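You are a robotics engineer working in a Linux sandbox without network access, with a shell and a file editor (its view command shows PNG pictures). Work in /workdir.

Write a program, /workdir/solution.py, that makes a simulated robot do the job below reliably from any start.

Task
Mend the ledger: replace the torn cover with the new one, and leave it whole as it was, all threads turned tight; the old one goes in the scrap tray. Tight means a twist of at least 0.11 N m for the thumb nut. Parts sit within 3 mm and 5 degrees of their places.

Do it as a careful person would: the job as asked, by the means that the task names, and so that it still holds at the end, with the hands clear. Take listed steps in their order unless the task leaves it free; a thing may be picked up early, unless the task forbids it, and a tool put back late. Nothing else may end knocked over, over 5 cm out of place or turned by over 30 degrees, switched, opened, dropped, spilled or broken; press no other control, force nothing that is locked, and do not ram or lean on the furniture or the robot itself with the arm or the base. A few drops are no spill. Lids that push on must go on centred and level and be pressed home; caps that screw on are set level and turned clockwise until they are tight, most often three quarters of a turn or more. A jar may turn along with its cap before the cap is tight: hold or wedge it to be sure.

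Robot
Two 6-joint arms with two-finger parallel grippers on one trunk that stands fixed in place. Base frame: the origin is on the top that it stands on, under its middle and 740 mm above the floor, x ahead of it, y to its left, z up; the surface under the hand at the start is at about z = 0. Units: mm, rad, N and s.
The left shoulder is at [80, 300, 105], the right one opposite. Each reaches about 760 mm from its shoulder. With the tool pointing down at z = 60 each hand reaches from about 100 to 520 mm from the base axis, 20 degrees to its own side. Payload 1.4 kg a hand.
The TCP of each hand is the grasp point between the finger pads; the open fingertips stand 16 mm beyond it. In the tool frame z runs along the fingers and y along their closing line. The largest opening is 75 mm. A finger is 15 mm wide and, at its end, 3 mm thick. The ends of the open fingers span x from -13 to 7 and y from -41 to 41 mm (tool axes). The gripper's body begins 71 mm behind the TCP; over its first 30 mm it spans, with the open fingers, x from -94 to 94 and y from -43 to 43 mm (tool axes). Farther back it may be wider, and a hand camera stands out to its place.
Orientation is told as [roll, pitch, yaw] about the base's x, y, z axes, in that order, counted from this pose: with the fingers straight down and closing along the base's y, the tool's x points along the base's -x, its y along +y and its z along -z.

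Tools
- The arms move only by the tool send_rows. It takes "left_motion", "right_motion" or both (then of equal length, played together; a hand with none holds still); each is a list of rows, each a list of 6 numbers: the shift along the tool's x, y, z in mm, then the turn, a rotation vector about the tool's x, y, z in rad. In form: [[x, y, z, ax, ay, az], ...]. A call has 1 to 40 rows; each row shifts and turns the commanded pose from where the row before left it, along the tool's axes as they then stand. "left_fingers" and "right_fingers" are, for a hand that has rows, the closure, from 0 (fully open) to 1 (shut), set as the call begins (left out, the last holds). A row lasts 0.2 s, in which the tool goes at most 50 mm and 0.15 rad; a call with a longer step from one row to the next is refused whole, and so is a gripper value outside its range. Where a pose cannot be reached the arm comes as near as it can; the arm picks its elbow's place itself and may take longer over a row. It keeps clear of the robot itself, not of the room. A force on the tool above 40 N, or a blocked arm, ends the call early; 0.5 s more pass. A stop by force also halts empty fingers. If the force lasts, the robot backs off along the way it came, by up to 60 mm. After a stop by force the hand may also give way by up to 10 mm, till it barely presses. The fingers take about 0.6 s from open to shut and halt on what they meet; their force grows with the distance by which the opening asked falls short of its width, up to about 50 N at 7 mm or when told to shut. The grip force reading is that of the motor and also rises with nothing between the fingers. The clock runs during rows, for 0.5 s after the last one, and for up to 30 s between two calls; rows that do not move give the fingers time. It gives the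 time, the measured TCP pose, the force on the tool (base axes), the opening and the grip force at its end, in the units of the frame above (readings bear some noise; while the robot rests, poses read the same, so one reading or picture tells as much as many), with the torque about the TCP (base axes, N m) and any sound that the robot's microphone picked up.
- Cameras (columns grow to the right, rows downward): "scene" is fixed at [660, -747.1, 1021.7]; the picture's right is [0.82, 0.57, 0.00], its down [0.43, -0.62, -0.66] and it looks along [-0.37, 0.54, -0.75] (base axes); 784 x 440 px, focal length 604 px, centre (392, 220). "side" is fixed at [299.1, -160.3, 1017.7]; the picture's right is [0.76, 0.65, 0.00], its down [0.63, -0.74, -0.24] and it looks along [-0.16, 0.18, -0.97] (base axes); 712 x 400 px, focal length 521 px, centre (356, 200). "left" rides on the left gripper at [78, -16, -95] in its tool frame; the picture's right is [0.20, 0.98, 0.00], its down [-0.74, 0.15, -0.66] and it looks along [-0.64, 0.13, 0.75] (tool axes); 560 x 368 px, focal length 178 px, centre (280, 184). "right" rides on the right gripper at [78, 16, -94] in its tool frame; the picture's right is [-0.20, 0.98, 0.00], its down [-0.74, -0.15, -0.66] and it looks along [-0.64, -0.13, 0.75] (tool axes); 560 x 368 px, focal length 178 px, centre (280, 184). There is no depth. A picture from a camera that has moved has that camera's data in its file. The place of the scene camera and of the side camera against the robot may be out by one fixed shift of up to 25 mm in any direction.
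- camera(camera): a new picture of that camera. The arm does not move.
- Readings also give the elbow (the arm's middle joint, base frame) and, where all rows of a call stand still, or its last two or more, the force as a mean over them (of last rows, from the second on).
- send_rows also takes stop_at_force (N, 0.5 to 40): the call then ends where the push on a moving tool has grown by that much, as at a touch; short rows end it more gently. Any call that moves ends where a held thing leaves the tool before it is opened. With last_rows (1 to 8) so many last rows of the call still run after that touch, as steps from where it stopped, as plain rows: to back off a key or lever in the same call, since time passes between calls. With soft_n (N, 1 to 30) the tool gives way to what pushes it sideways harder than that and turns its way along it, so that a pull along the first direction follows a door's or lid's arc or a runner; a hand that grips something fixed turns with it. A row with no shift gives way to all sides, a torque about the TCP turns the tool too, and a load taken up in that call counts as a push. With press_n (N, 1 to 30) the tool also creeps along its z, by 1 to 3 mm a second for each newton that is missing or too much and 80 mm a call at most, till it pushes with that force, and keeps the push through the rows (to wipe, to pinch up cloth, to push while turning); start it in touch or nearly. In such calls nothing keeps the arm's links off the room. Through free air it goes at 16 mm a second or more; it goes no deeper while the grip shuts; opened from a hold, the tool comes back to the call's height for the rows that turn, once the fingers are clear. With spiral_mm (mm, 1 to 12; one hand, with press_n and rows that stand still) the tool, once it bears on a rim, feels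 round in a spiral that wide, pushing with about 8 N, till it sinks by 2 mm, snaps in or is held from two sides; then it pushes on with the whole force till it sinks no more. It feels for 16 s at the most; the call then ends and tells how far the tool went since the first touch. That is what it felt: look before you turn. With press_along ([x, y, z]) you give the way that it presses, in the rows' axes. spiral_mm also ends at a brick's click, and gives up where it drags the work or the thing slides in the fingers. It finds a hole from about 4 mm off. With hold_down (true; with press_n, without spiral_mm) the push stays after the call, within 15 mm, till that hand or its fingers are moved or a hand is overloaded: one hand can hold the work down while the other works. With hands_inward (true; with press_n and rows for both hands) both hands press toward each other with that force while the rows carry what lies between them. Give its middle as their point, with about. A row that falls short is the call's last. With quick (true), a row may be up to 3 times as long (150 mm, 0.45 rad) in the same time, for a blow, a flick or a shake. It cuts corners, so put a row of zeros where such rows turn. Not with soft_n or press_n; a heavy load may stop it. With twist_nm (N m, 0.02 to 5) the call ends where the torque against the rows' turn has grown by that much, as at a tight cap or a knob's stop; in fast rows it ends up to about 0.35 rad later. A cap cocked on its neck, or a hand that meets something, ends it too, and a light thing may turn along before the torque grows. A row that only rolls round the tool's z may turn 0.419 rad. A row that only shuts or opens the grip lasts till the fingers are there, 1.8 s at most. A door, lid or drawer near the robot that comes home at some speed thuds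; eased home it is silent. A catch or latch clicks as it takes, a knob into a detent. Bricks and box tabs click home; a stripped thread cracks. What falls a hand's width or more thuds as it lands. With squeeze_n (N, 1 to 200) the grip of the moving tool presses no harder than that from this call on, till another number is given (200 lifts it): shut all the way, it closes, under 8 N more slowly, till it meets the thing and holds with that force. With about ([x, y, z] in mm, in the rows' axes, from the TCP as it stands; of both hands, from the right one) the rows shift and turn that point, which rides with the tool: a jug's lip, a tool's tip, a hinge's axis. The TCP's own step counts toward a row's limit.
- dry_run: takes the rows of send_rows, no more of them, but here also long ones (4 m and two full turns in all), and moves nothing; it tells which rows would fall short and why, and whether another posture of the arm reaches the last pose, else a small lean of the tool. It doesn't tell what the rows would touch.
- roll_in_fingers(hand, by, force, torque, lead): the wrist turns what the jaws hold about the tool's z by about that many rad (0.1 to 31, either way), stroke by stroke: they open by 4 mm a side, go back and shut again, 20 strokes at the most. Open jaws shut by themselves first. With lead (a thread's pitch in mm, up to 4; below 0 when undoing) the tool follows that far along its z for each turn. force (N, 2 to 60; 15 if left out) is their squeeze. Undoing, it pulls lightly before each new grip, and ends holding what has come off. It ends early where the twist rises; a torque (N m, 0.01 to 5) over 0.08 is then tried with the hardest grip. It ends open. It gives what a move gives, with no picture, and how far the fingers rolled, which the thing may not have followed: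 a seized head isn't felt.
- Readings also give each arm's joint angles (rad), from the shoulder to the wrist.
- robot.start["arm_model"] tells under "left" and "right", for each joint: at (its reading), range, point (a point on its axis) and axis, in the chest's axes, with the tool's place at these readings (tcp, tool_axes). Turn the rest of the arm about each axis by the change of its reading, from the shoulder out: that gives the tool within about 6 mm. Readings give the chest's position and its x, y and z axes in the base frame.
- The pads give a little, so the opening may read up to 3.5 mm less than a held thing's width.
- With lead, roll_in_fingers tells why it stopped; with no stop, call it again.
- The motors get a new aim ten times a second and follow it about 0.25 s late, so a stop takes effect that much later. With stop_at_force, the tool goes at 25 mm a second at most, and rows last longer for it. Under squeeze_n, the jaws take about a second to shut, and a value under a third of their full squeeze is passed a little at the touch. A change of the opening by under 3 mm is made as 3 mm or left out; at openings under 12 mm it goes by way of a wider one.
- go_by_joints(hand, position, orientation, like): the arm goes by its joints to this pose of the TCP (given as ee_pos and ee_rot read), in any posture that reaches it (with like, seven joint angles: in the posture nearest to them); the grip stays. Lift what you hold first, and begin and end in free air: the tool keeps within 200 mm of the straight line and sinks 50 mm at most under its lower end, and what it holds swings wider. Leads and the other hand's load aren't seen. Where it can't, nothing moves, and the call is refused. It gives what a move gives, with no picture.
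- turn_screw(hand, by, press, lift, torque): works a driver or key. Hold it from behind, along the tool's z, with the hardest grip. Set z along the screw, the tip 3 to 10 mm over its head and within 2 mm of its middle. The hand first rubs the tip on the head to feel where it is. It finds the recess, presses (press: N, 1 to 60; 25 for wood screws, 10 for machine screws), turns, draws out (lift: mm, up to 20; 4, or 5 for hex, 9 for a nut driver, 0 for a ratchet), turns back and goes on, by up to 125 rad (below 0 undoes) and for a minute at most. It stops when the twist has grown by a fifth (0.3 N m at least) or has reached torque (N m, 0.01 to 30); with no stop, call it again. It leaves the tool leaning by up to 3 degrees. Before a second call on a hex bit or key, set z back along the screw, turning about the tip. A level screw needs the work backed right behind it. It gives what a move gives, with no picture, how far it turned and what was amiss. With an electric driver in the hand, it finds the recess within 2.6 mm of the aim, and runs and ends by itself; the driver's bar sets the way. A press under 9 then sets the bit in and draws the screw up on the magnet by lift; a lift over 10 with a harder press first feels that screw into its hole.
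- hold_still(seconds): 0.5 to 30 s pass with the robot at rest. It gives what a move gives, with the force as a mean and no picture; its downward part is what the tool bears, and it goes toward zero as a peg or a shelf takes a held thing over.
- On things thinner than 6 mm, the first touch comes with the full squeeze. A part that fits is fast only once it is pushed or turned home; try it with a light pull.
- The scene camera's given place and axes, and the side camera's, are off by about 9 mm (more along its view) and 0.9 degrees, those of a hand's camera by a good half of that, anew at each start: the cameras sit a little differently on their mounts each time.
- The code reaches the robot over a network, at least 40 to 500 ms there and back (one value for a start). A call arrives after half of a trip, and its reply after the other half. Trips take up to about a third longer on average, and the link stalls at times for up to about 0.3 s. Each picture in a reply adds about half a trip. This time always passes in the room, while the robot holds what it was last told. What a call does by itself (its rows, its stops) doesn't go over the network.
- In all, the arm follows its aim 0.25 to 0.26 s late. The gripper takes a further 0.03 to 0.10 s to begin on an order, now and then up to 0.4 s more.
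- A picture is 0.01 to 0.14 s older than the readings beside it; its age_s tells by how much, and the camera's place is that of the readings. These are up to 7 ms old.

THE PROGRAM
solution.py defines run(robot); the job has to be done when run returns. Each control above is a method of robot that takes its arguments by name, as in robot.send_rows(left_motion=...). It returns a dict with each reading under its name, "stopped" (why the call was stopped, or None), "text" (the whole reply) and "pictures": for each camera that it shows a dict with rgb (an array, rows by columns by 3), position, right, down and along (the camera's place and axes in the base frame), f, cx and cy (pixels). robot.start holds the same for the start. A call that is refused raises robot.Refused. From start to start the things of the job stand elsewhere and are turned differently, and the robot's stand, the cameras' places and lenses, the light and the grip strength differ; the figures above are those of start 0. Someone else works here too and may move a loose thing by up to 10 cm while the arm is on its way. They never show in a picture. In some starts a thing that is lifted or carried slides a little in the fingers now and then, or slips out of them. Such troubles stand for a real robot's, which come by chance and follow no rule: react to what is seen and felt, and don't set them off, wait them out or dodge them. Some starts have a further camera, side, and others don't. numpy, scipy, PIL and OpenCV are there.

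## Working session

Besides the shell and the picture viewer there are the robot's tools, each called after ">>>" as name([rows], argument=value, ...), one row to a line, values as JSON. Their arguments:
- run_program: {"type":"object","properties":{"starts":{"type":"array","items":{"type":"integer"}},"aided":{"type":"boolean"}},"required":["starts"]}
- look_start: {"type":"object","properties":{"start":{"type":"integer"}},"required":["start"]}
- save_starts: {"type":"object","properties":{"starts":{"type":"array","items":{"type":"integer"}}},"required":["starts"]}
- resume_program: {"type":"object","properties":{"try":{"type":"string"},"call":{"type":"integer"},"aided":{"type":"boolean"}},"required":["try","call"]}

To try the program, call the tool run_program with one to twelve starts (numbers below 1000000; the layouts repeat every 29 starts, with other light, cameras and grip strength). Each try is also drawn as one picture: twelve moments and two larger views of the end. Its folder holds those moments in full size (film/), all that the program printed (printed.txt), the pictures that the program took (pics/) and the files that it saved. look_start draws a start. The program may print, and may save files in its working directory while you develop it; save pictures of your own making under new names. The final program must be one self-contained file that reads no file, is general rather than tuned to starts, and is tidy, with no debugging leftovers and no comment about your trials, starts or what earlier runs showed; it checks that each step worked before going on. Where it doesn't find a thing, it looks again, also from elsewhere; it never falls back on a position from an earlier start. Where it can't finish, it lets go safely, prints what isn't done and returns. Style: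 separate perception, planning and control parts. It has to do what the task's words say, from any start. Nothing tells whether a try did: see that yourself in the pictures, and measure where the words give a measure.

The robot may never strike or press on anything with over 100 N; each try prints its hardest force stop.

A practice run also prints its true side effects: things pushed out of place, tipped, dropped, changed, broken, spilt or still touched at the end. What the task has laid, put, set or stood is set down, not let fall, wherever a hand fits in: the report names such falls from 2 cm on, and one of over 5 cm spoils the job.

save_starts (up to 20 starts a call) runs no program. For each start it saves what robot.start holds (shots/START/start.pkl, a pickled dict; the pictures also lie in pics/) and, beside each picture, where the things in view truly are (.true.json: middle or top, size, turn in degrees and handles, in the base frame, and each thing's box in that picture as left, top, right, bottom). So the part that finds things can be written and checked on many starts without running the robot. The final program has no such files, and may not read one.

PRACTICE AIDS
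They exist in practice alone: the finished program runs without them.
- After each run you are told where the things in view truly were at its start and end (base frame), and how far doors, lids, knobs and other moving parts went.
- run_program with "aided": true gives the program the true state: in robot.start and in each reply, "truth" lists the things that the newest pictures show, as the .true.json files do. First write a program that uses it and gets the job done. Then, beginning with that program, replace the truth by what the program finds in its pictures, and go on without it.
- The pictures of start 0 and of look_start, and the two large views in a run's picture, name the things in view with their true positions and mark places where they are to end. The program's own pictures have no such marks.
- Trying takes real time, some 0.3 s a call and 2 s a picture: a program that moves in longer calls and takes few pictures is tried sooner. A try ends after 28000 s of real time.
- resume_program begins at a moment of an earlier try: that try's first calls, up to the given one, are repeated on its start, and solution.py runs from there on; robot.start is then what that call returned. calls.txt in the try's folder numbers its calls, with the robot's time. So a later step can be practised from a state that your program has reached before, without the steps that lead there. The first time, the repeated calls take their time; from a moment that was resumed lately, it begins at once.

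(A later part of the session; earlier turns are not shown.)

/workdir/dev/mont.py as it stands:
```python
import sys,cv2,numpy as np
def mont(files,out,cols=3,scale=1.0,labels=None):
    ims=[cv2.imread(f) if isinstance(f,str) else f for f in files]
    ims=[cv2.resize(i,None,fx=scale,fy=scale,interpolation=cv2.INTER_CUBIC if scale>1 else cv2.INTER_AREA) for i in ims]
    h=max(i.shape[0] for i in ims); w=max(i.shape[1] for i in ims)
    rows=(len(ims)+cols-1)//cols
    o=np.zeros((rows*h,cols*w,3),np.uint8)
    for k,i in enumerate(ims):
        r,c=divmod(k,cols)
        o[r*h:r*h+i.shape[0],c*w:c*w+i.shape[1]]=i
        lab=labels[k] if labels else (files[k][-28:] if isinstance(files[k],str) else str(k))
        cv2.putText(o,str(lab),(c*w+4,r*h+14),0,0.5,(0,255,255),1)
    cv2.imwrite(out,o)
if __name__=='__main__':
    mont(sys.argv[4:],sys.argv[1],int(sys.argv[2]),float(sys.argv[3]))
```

View /workdir/view/a.png

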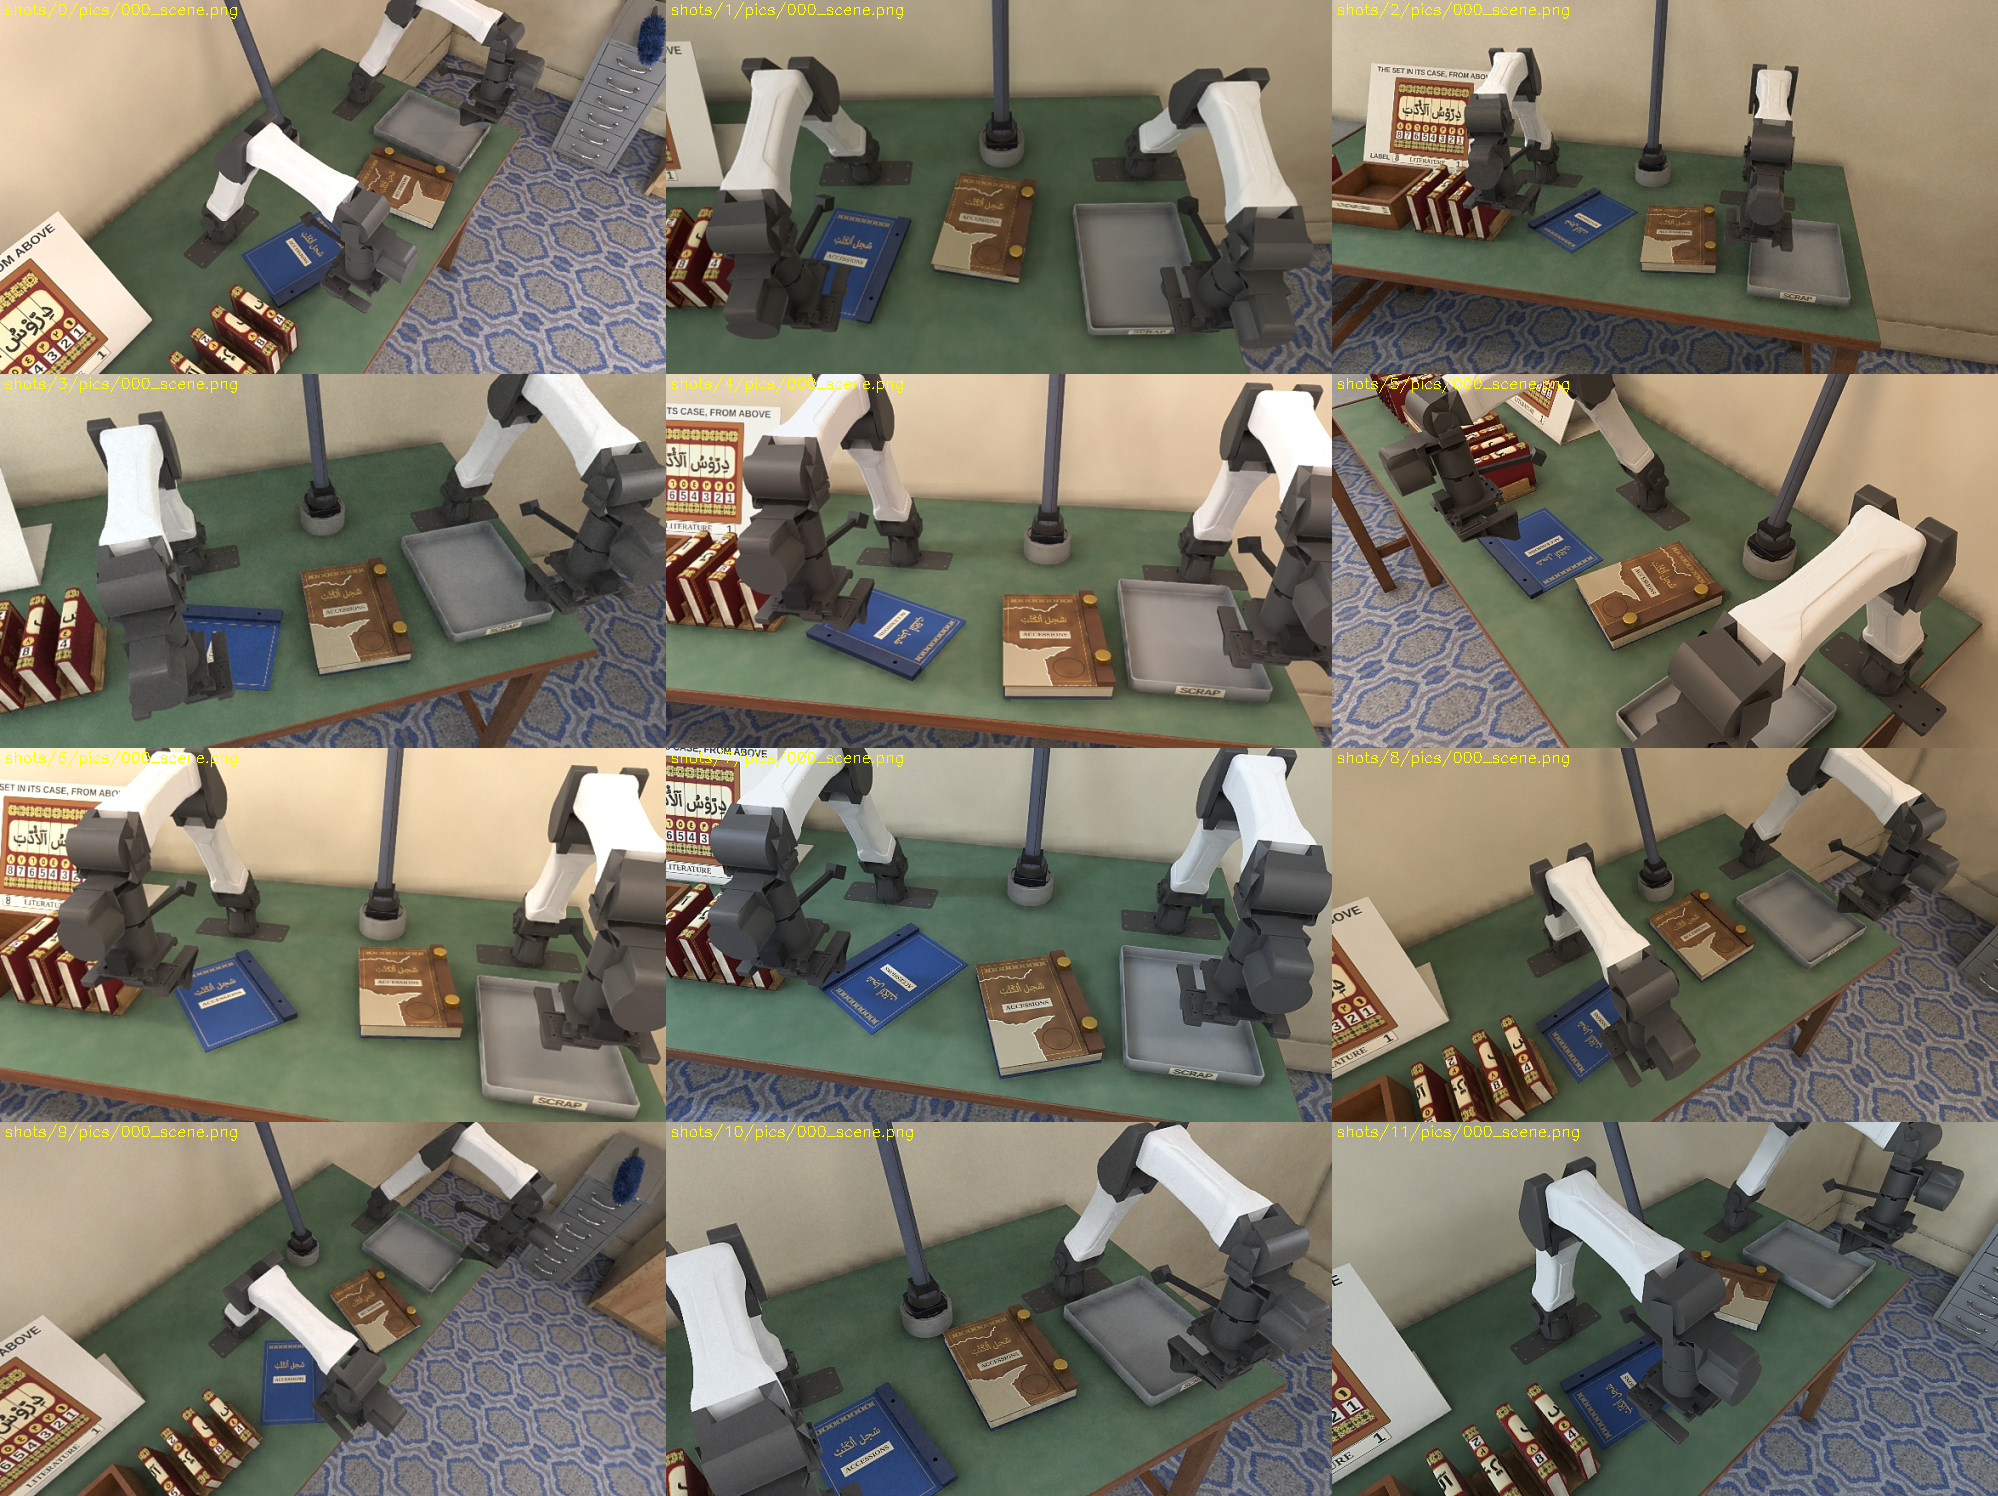

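View /workdir/view/b.png

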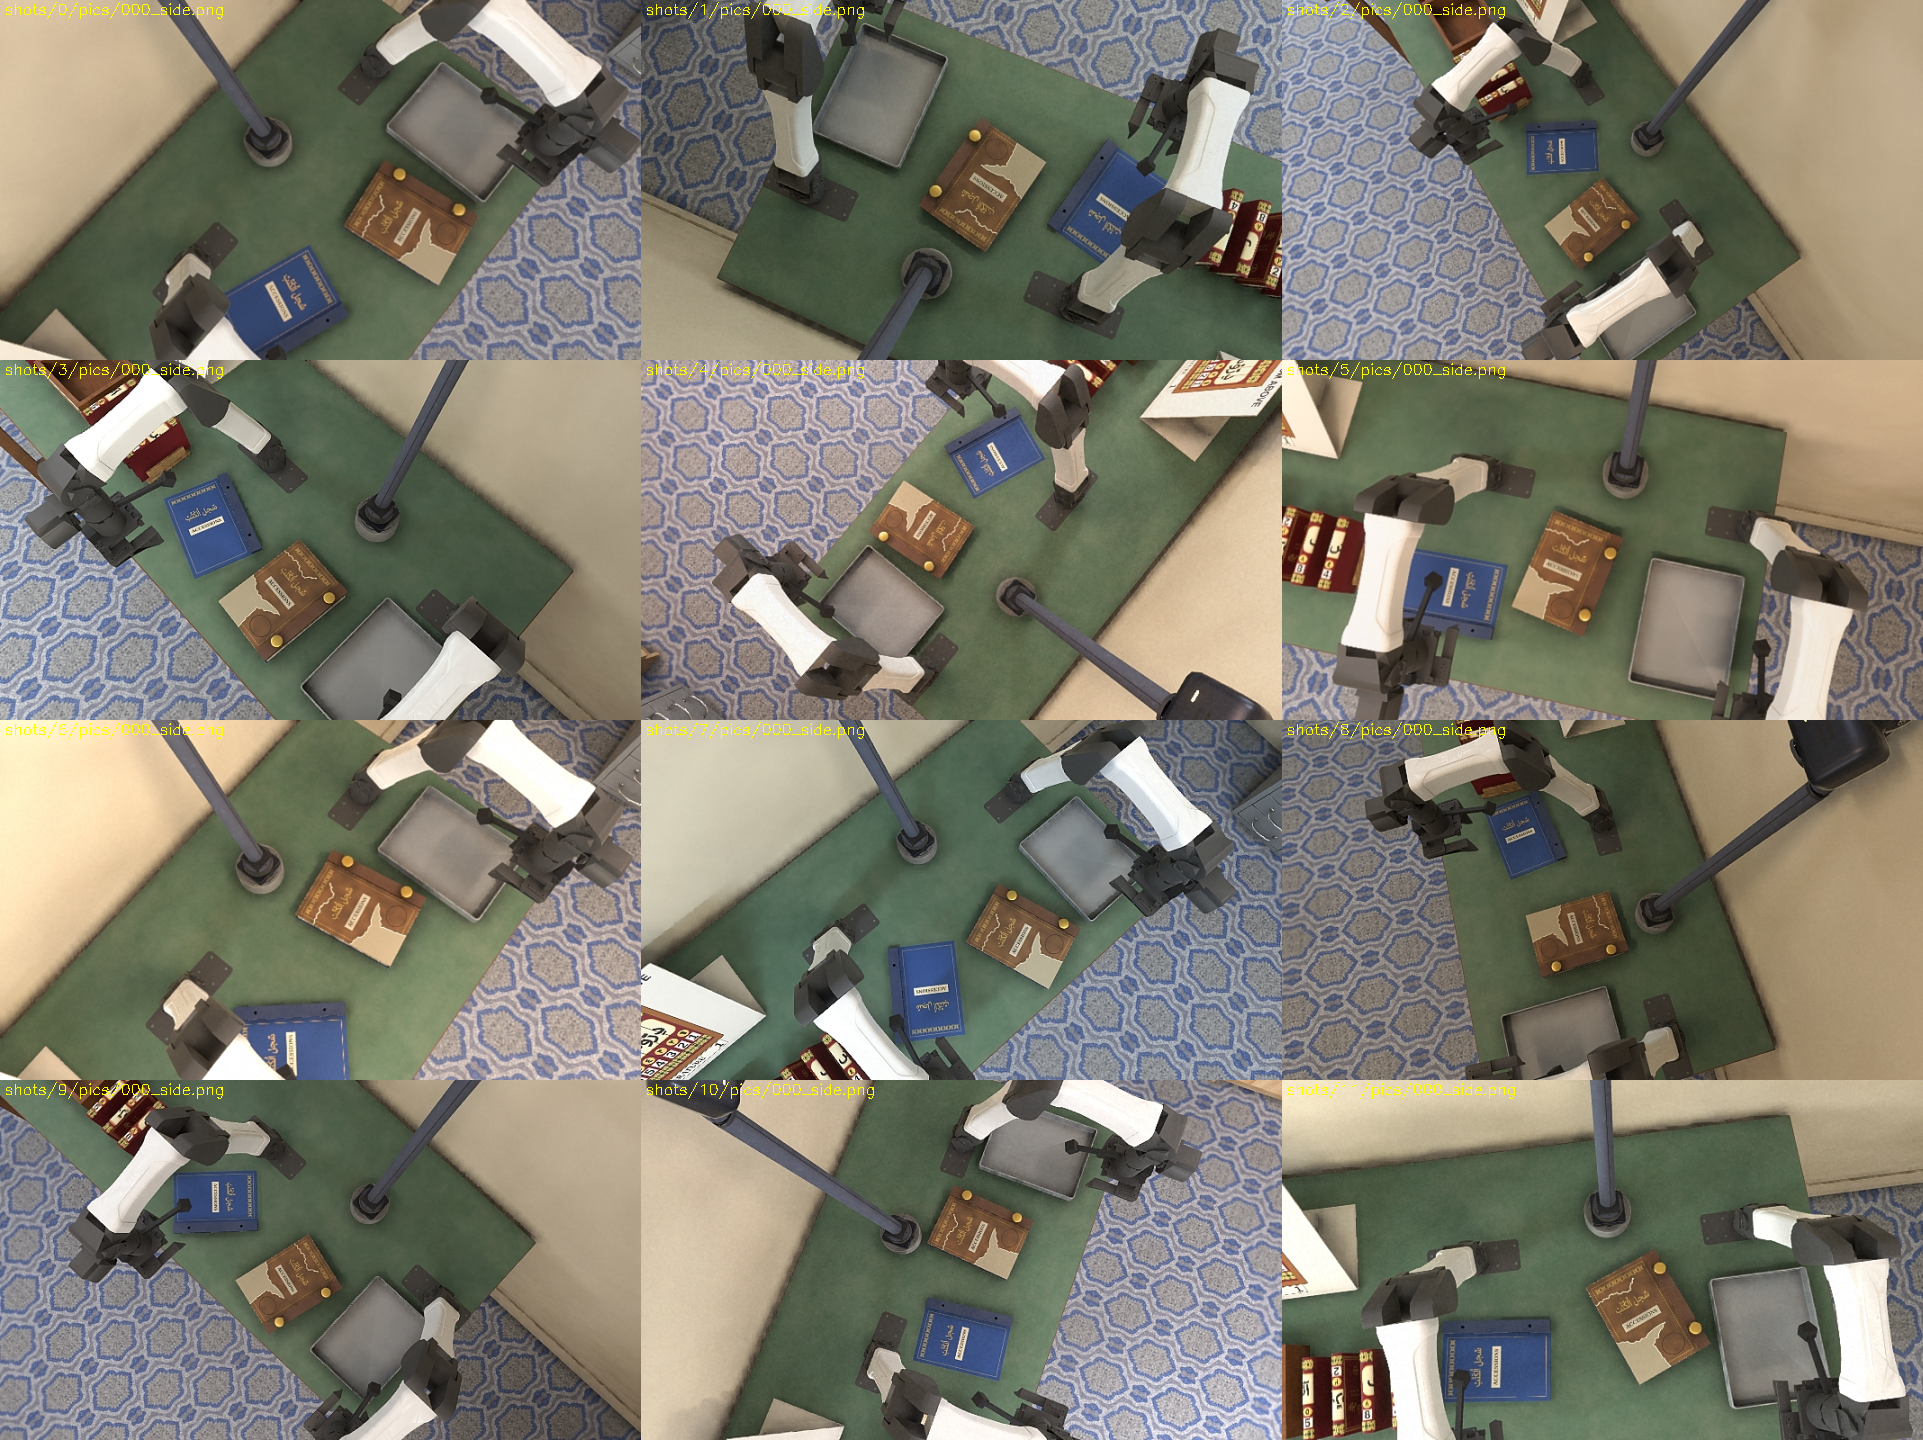

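```bash
cd /workdir; python3 - <<'E'
import cv2,json,sys
sys.path.insert(0,'dev')
from mont import mont
ims=[]
for s,name in [(4,'torn cover'),(6,'torn cover'),(19,'torn cover'),(4,'new cover'),(6,'new cover'),(7,'new cover')]:
    t=json.load(open(f'shots/{s}/pics/000_scene.true.json'))['things']
    b=[x for x in t if x['name']==name][0]['box']
    im=cv2.imread(f'shots/{s}/pics/000_scene.png')
    cx,cy=(b[0]+b[2])//2,(b[1]+b[3])//2
    ims.append(im[max(0,cy-75):cy+85,max(0,cx-100):cx+100])
mont(ims,'view/a.png',3,3.3)
E
python3 dev/mont.py view/b.png 4 0.85 $(for i in 0 1 2 3 4 5 6 7; do echo shots/$i/pics/000_left.png shots/$i/pics/000_right.png; done)
```

```text
(no output)
```

View /workdir/view/a.png

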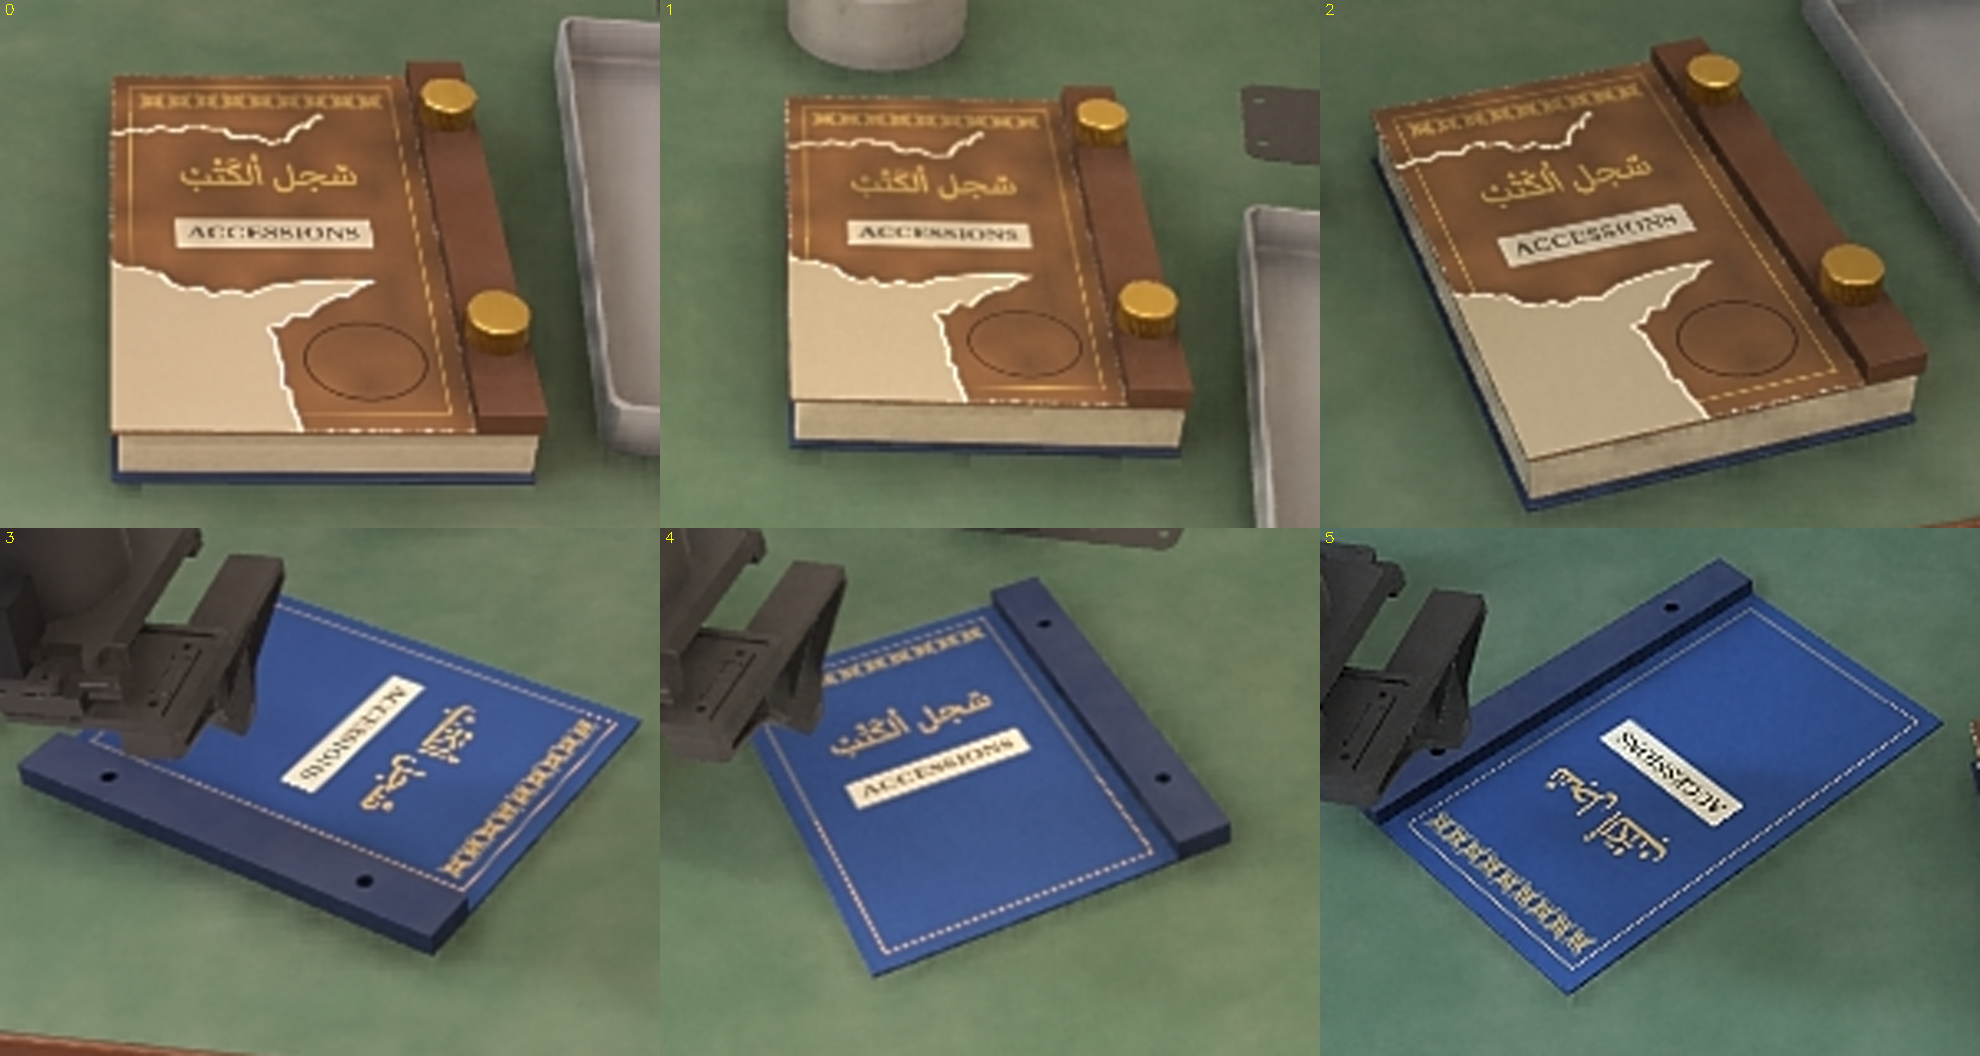

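View /workdir/view/b.png

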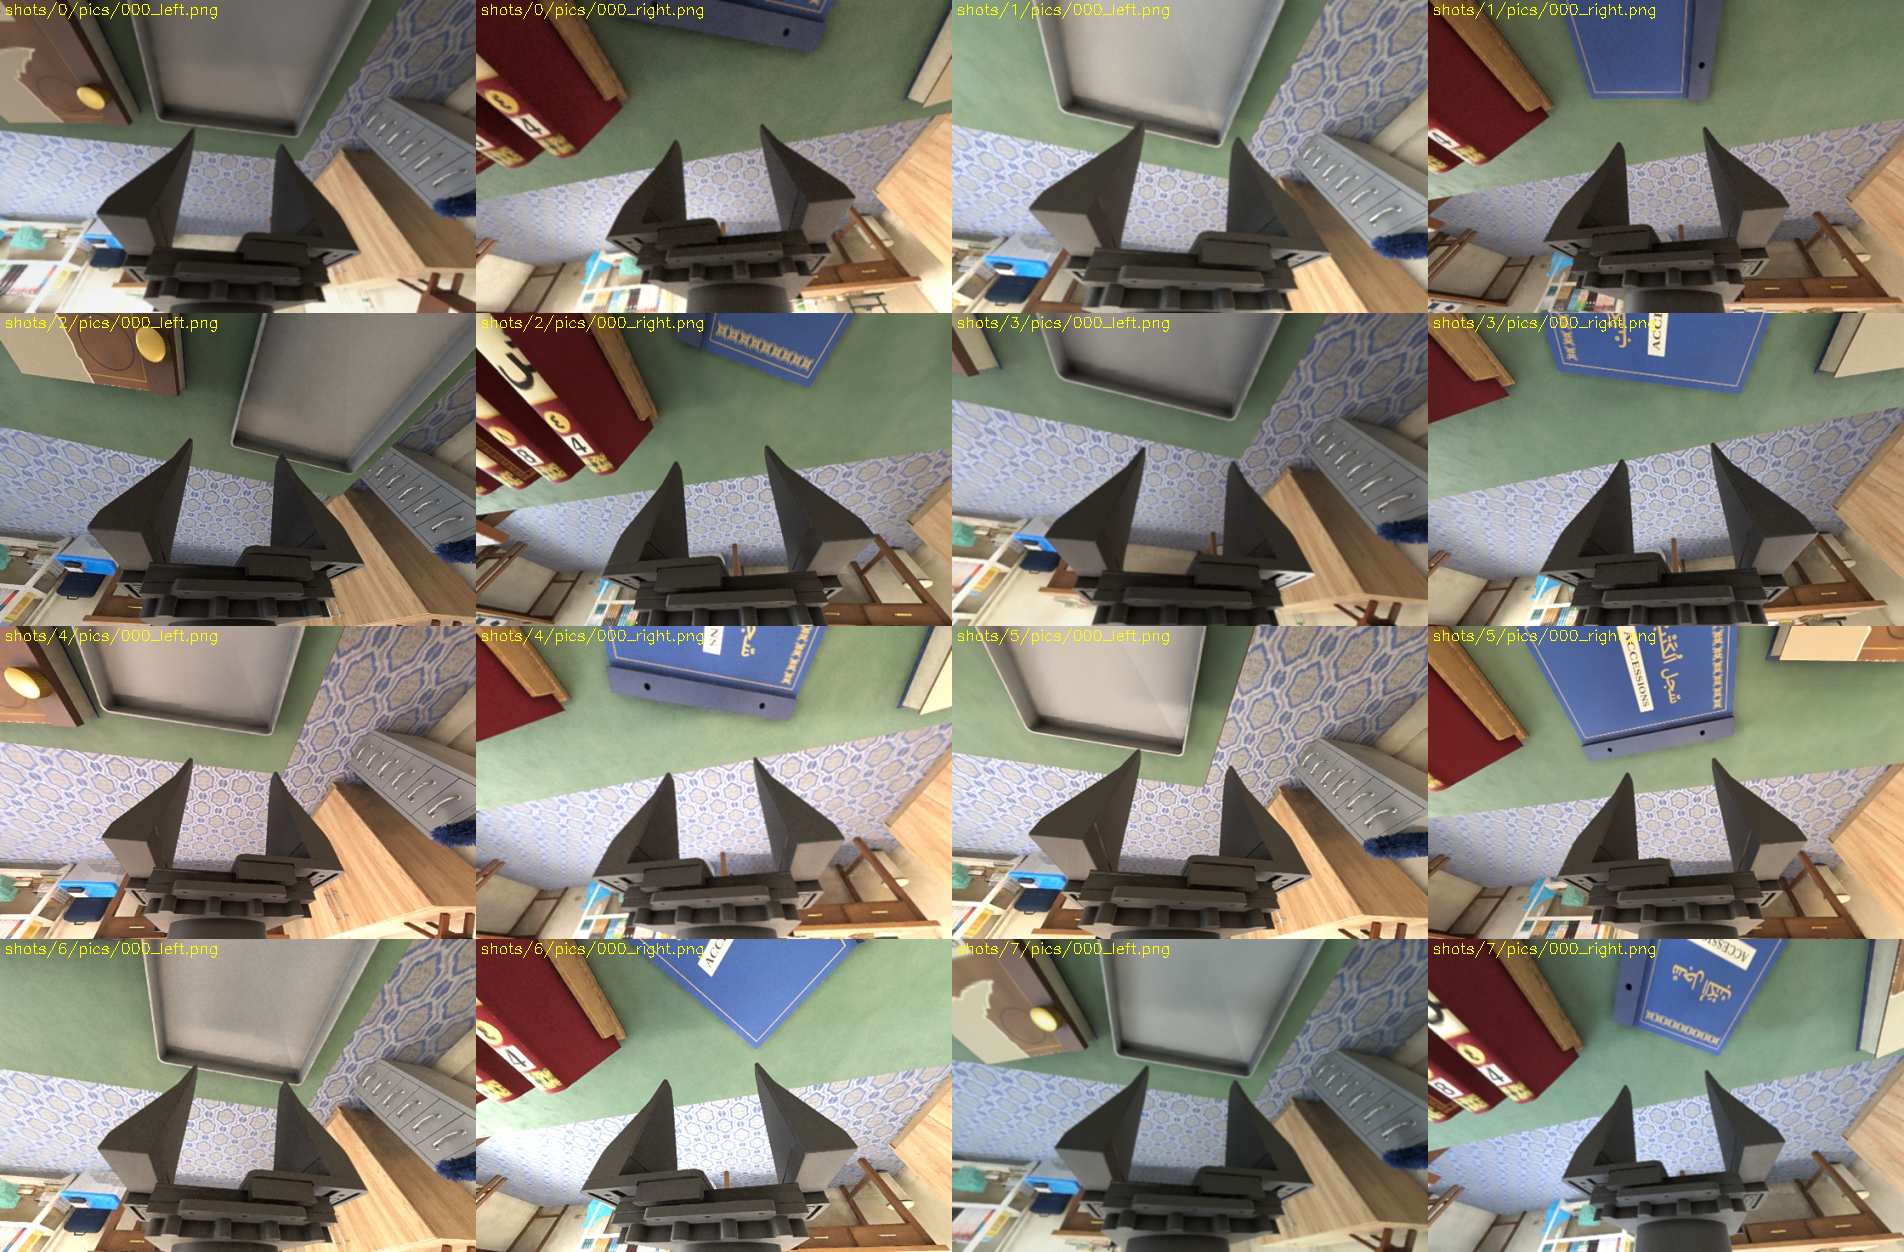

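```bash
cd /workdir; cat > dev/base0.py <<'E'
import numpy as np, pickle, time, os
from scipy.spatial.transform import Rotation as Rot
R0=np.diag([-1.,1,-1])
def rot_of(rpy): return Rot.from_euler('xyz',rpy).as_matrix()@R0
def rpy_of(R): return Rot.from_matrix(R@R0).as_euler('xyz')
def down(yaw,pitch=0,roll=0): return Rot.from_euler('z',yaw).as_matrix()@rot_of([roll,pitch,0])
class Bot:
    def __init__(s,robot):
        s.r=robot; s.last=robot.start; s.log=[('start',{},robot.start)]
        s.cmd={h:s.pose(h) for h in('left','right')}
    def pose(s,h): return np.array(s.last[h+'_ee_pos'],float),rot_of(s.last[h+'_ee_rot'])
    def call(s,name,**k):
        r=getattr(s.r,name)(**k); s.log.append((name,k,r))
        if 'left_ee_pos' in r: s.last=r
        return r
    def rows(s,p0,Ra,p1,Rb,step=30,astep=0.12,n=None):
        rv=Rot.from_matrix(Ra.T@Rb).as_rotvec()
        n=n or int(max(1,np.ceil(np.linalg.norm(p1-p0)/step),np.ceil(np.linalg.norm(rv)/astep)))
        out=[];R=Ra
        for i in range(n):
            out.append([float(x) for x in np.r_[R.T@(p1-p0)/n,rv/n]]); R=R@Rot.from_rotvec(rv/n).as_matrix()
        return out
    def move(s,h,p,R,fingers=None,step=30,still=0,**k):
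        p=np.array(p,float)
        rows=s.rows(*s.cmd[h],p,R,step)+[[0]*6]*still
        if fingers is not None: k[h+'_fingers']=fingers
        r=s.call('send_rows',**{h+'_motion':rows},**k)
        s.cmd[h]=(p,R)
        q,Q=s.pose(h)
        print(len(s.log)-1,'t',r['time'],h,'aim',p.round(1),'err',(q-p).round(1),np.degrees(Rot.from_matrix(Q@R.T).as_rotvec()).round(2),'F',r[h+'_contact_force'],'M',r[h+'_moment'],'w',r[h+'_gripper_width'],r[h+'_grasp_force'],r['stopped'],list(r['pictures']))
        return r
    def save(s):
        pickle.dump(s.log,open('log.pkl','wb'))
E
cat > dev/e1.py <<'E'
def run(robot):
    np.set_printoptions(suppress=True)
    b=Bot(robot)
    print(os.getcwd(), [x for x in dir(robot) if not x.startswith('_')])
    try:
        r=b.move('left',*b.cmd['left']); print(r['text']); print(r.keys())
        r=b.move('left',*b.cmd['left'])
        T={}
        for t in robot.start['truth']: T.setdefault(t['name'],[]).append(t)
        n=np.array(T['thumb nut'][1]['centre'])
        R=down(-0.6)
        b.move('left',[n[0],n[1],160],R)
        t=time.time();r=b.call('camera',camera='left'); print(r['text'],r.keys(),time.time()-t)
        b.move('left',[n[0],n[1],160],R)
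        for d in ([1,0,0],)*6+([-1,0,0],)*10+([0,1,0],)*8+([0,-1,0],)*10+([0,0,-1],)*8+([0,0,1],)*10:
            b.move('left',b.cmd['left'][0]+d,R)
        b.move('left',[n[0],n[1],110],R)
        b.call('camera',camera='left')
        b.move('left',[n[0],n[1],85],R)
        b.call('camera',camera='left')
        for f in (0.3,0.5,0.7,1.0):
            b.move('left',[n[0],n[1],85],R,fingers=f)
            b.call('camera',camera='left')
    finally: b.save()
E
cat dev/base0.py dev/e1.py > solution.py
```

```text
(no output)
```

>>> run_program(starts=[0], aided=true)

```text
start 0: the program ran to its end; ended at 71 s after 69 calls; force stops 0; side effects: none; picture: runs/003_start0/film.png
truly, at the start (base frame, mm): post-bound ledger middle [343.0, 62.0, 23.0], turned 98.0 degrees; new cover middle [252.0, -244.0, 6.0], turned -20.0 degrees; thumb nut middle [403.0, 141.0, 46.0], turned 98.0 degrees; thumb nut middle [264.0, 121.0, 46.0], turned 98.0 degrees; torn cover middle [343.0, 62.0, 33.0], turned 98.0 degrees; scrap top [305.0, 295.0, 4.0], turned 90.0 degrees; scrap tray middle [305.0, 295.0, 14.0], turned 90.0 degrees; pocket volume middle [305.0, -434.0, 62.0], turned 90.0 degrees; pocket volume middle [305.0, -488.0, 62.0], turned 90.0 degrees; sorting stand middle [305.0, -515.0, 19.0], turned 90.0 degrees; pocket volume middle [305.0, -542.0, 62.0], turned -90.0 degrees; pocket volume middle [305.0, -596.0, 62.0], turned 90.0 degrees
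truly, at the end (base frame, mm): post-bound ledger middle [343.0, 62.0, 23.0], turned 98.0 degrees; new cover middle [252.0, -244.0, 6.0], turned -20.0 degrees; thumb nut middle [403.0, 141.0, 46.0], turned 98.0 degrees; thumb nut middle [264.0, 121.0, 46.0], turned 98.0 degrees; torn cover middle [343.0, 62.0, 33.0], turned 98.0 degrees; scrap top [305.0, 295.0, 4.0], turned 90.0 degrees; pocket volume middle [305.0, -434.0, 62.0], turned 90.0 degrees; scrap tray middle [305.0, 295.0, 14.0], turned 90.0 degrees; pocket volume middle [305.0, -488.0, 62.0], turned 90.0 degrees; sorting stand middle [305.0, -515.0, 19.0], turned 90.0 degrees; pocket volume middle [305.0, -542.0, 62.0], turned -90.0 degrees; pocket volume middle [305.0, -596.0, 62.0], turned 90.0 degrees
0.04, 0.02, -0.01] w 75.0 0.1 None []
46 t 48.9 left aim [260. 119. 153.] err [ 0.3 -0.3  2.2] [-0.33  0.02  0.06] F [-0.3, -0.3, 0.4] M [-0.01, 0.01, -0.03] w 75.0 0.2 None []
47 t 50.0 left aim [260. 119. 152.] err [ 0.1 -0.1  2.4] [-0.3   0.07  0.17] F [0.0, -0.7, 0.8] M [0.01, 0.02, 0.01] w 75.0 0.0 None []
48 t 51.1 left aim [260. 119. 153.] err [0.1 0.  1.4] [-0.3   0.07  0.17] F [-0.5, 1.6, 0.7] M [0.0, -0.01, 0.0] w 75.0 0.0 None []
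49 t 52.1 left aim [260. 119. 154.] err [0.  0.1 0.5] [-0.3   0.07  0.17] F [-1.3, 0.7, 0.6] M [0.01, 0.02, 0.0] w 75.0 0.1 None []
50 t 53.2 left aim [260. 119. 155.] err [ 0.   0.1 -0.5] [-0.3   0.07  0.17] F [-0.4, 0.4, -0.4] M [0.0, 0.01, 0.0] w 75.0 0.1 None []
51 t 54.2 left aim [260. 119. 156.] err [ 0.6 -0.2 -0.6] [-0.3   0.07  0.17] F [-1.0, 0.7, -0.7] M [0.02, -0.02, 0.01] w 75.0 0.1 None []
52 t 55.3 left aim [260. 119. 157.] err [ 0.4 -0.2  0.2] [-0.3   0.07  0.17] F [-1.1, 1.4, -0.4] M [-0.01, -0.01, 0.03] w 75.0 0.0 None []
53 t 56.3 left aim [260. 119. 158.] err [0.9 0.4 0. ] [-0.3   0.07  0.29] F [-1.9, 1.4, -2.0] M [0.0, -0.04, 0.02] w 75.0 0.1 None []
54 t 57.5 left aim [260. 119. 159.] err [ 0.4  0.  -0.6] [-0.28  0.19  0.17] F [-0.3, -0.3, -0.7] M [-0.01, -0.02, 0.0] w 75.0 0.0 None []
55 t 58.5 left aim [260. 119. 160.] err [ 0.7 -0.3 -0.6] [-0.35  0.1   0.17] F [-0.5, 0.8, -0.8] M [-0.03, -0.06, 0.01] w 75.0 0.1 None []
56 t 59.5 left aim [260. 119. 161.] err [ 0.2  0.1 -0.5] [-0.28  0.19  0.17] F [-0.8, 0.8, -1.5] M [0.0, 0.01, -0.02] w 75.0 0.0 None []
57 t 60.6 left aim [260. 119. 162.] err [-0.3  0.2 -1.2] [-0.22  0.29  0.06] F [-2.0, 2.4, -1.2] M [-0.02, -0.02, -0.02] w 75.0 0.1 None []
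58 t 61.8 left aim [264. 121. 110.] err [ 0.9 -2.7  2.4] [-0.4  -0.08  0.29] F [0.0, -1.3, 1.7] M [0.02, 0.05, 0.01] w 75.0 0.1 None []
60 t 63.3 left aim [264. 121.  85.] err [ 0.2 -1.3  0.6] [-0.3   0.07  0.29] F [0.3, -0.2, 2.0] M [0.02, -0.01, 0.03] w 75.0 0.1 None []
62 t 65.0 left aim [264. 121.  85.] err [ 0.3 -0.9 -1.2] [-0.24  0.16  0.  ] F [0.6, -1.0, -0.1] M [0.04, -0.02, 0.01] w 53.0 0.0 None []
64 t 66.7 left aim [264. 121.  85.] err [ 0.2 -1.1 -1.2] [-0.24  0.16  0.  ] F [-0.4, -0.5, 0.7] M [0.02, 0.0, 0.01] w 38.1 0.1 None []
66 t 68.4 left aim [264. 121.  85.] err [ 0.  -0.6 -1.7] [-0.17  0.26  0.  ] F [0.2, -0.4, 0.8] M [-0.01, 0.0, -0.02] w 23.0 0.0 None []
68 t 70.2 left aim [264. 121.  85.] err [ 0.1 -0.5 -1.7] [ 0.    0.   -0.23] F [-0.2, 0.1, -0.2] M [-0.05, 0.01, 0.03] w 0.0 39.0 None []
```

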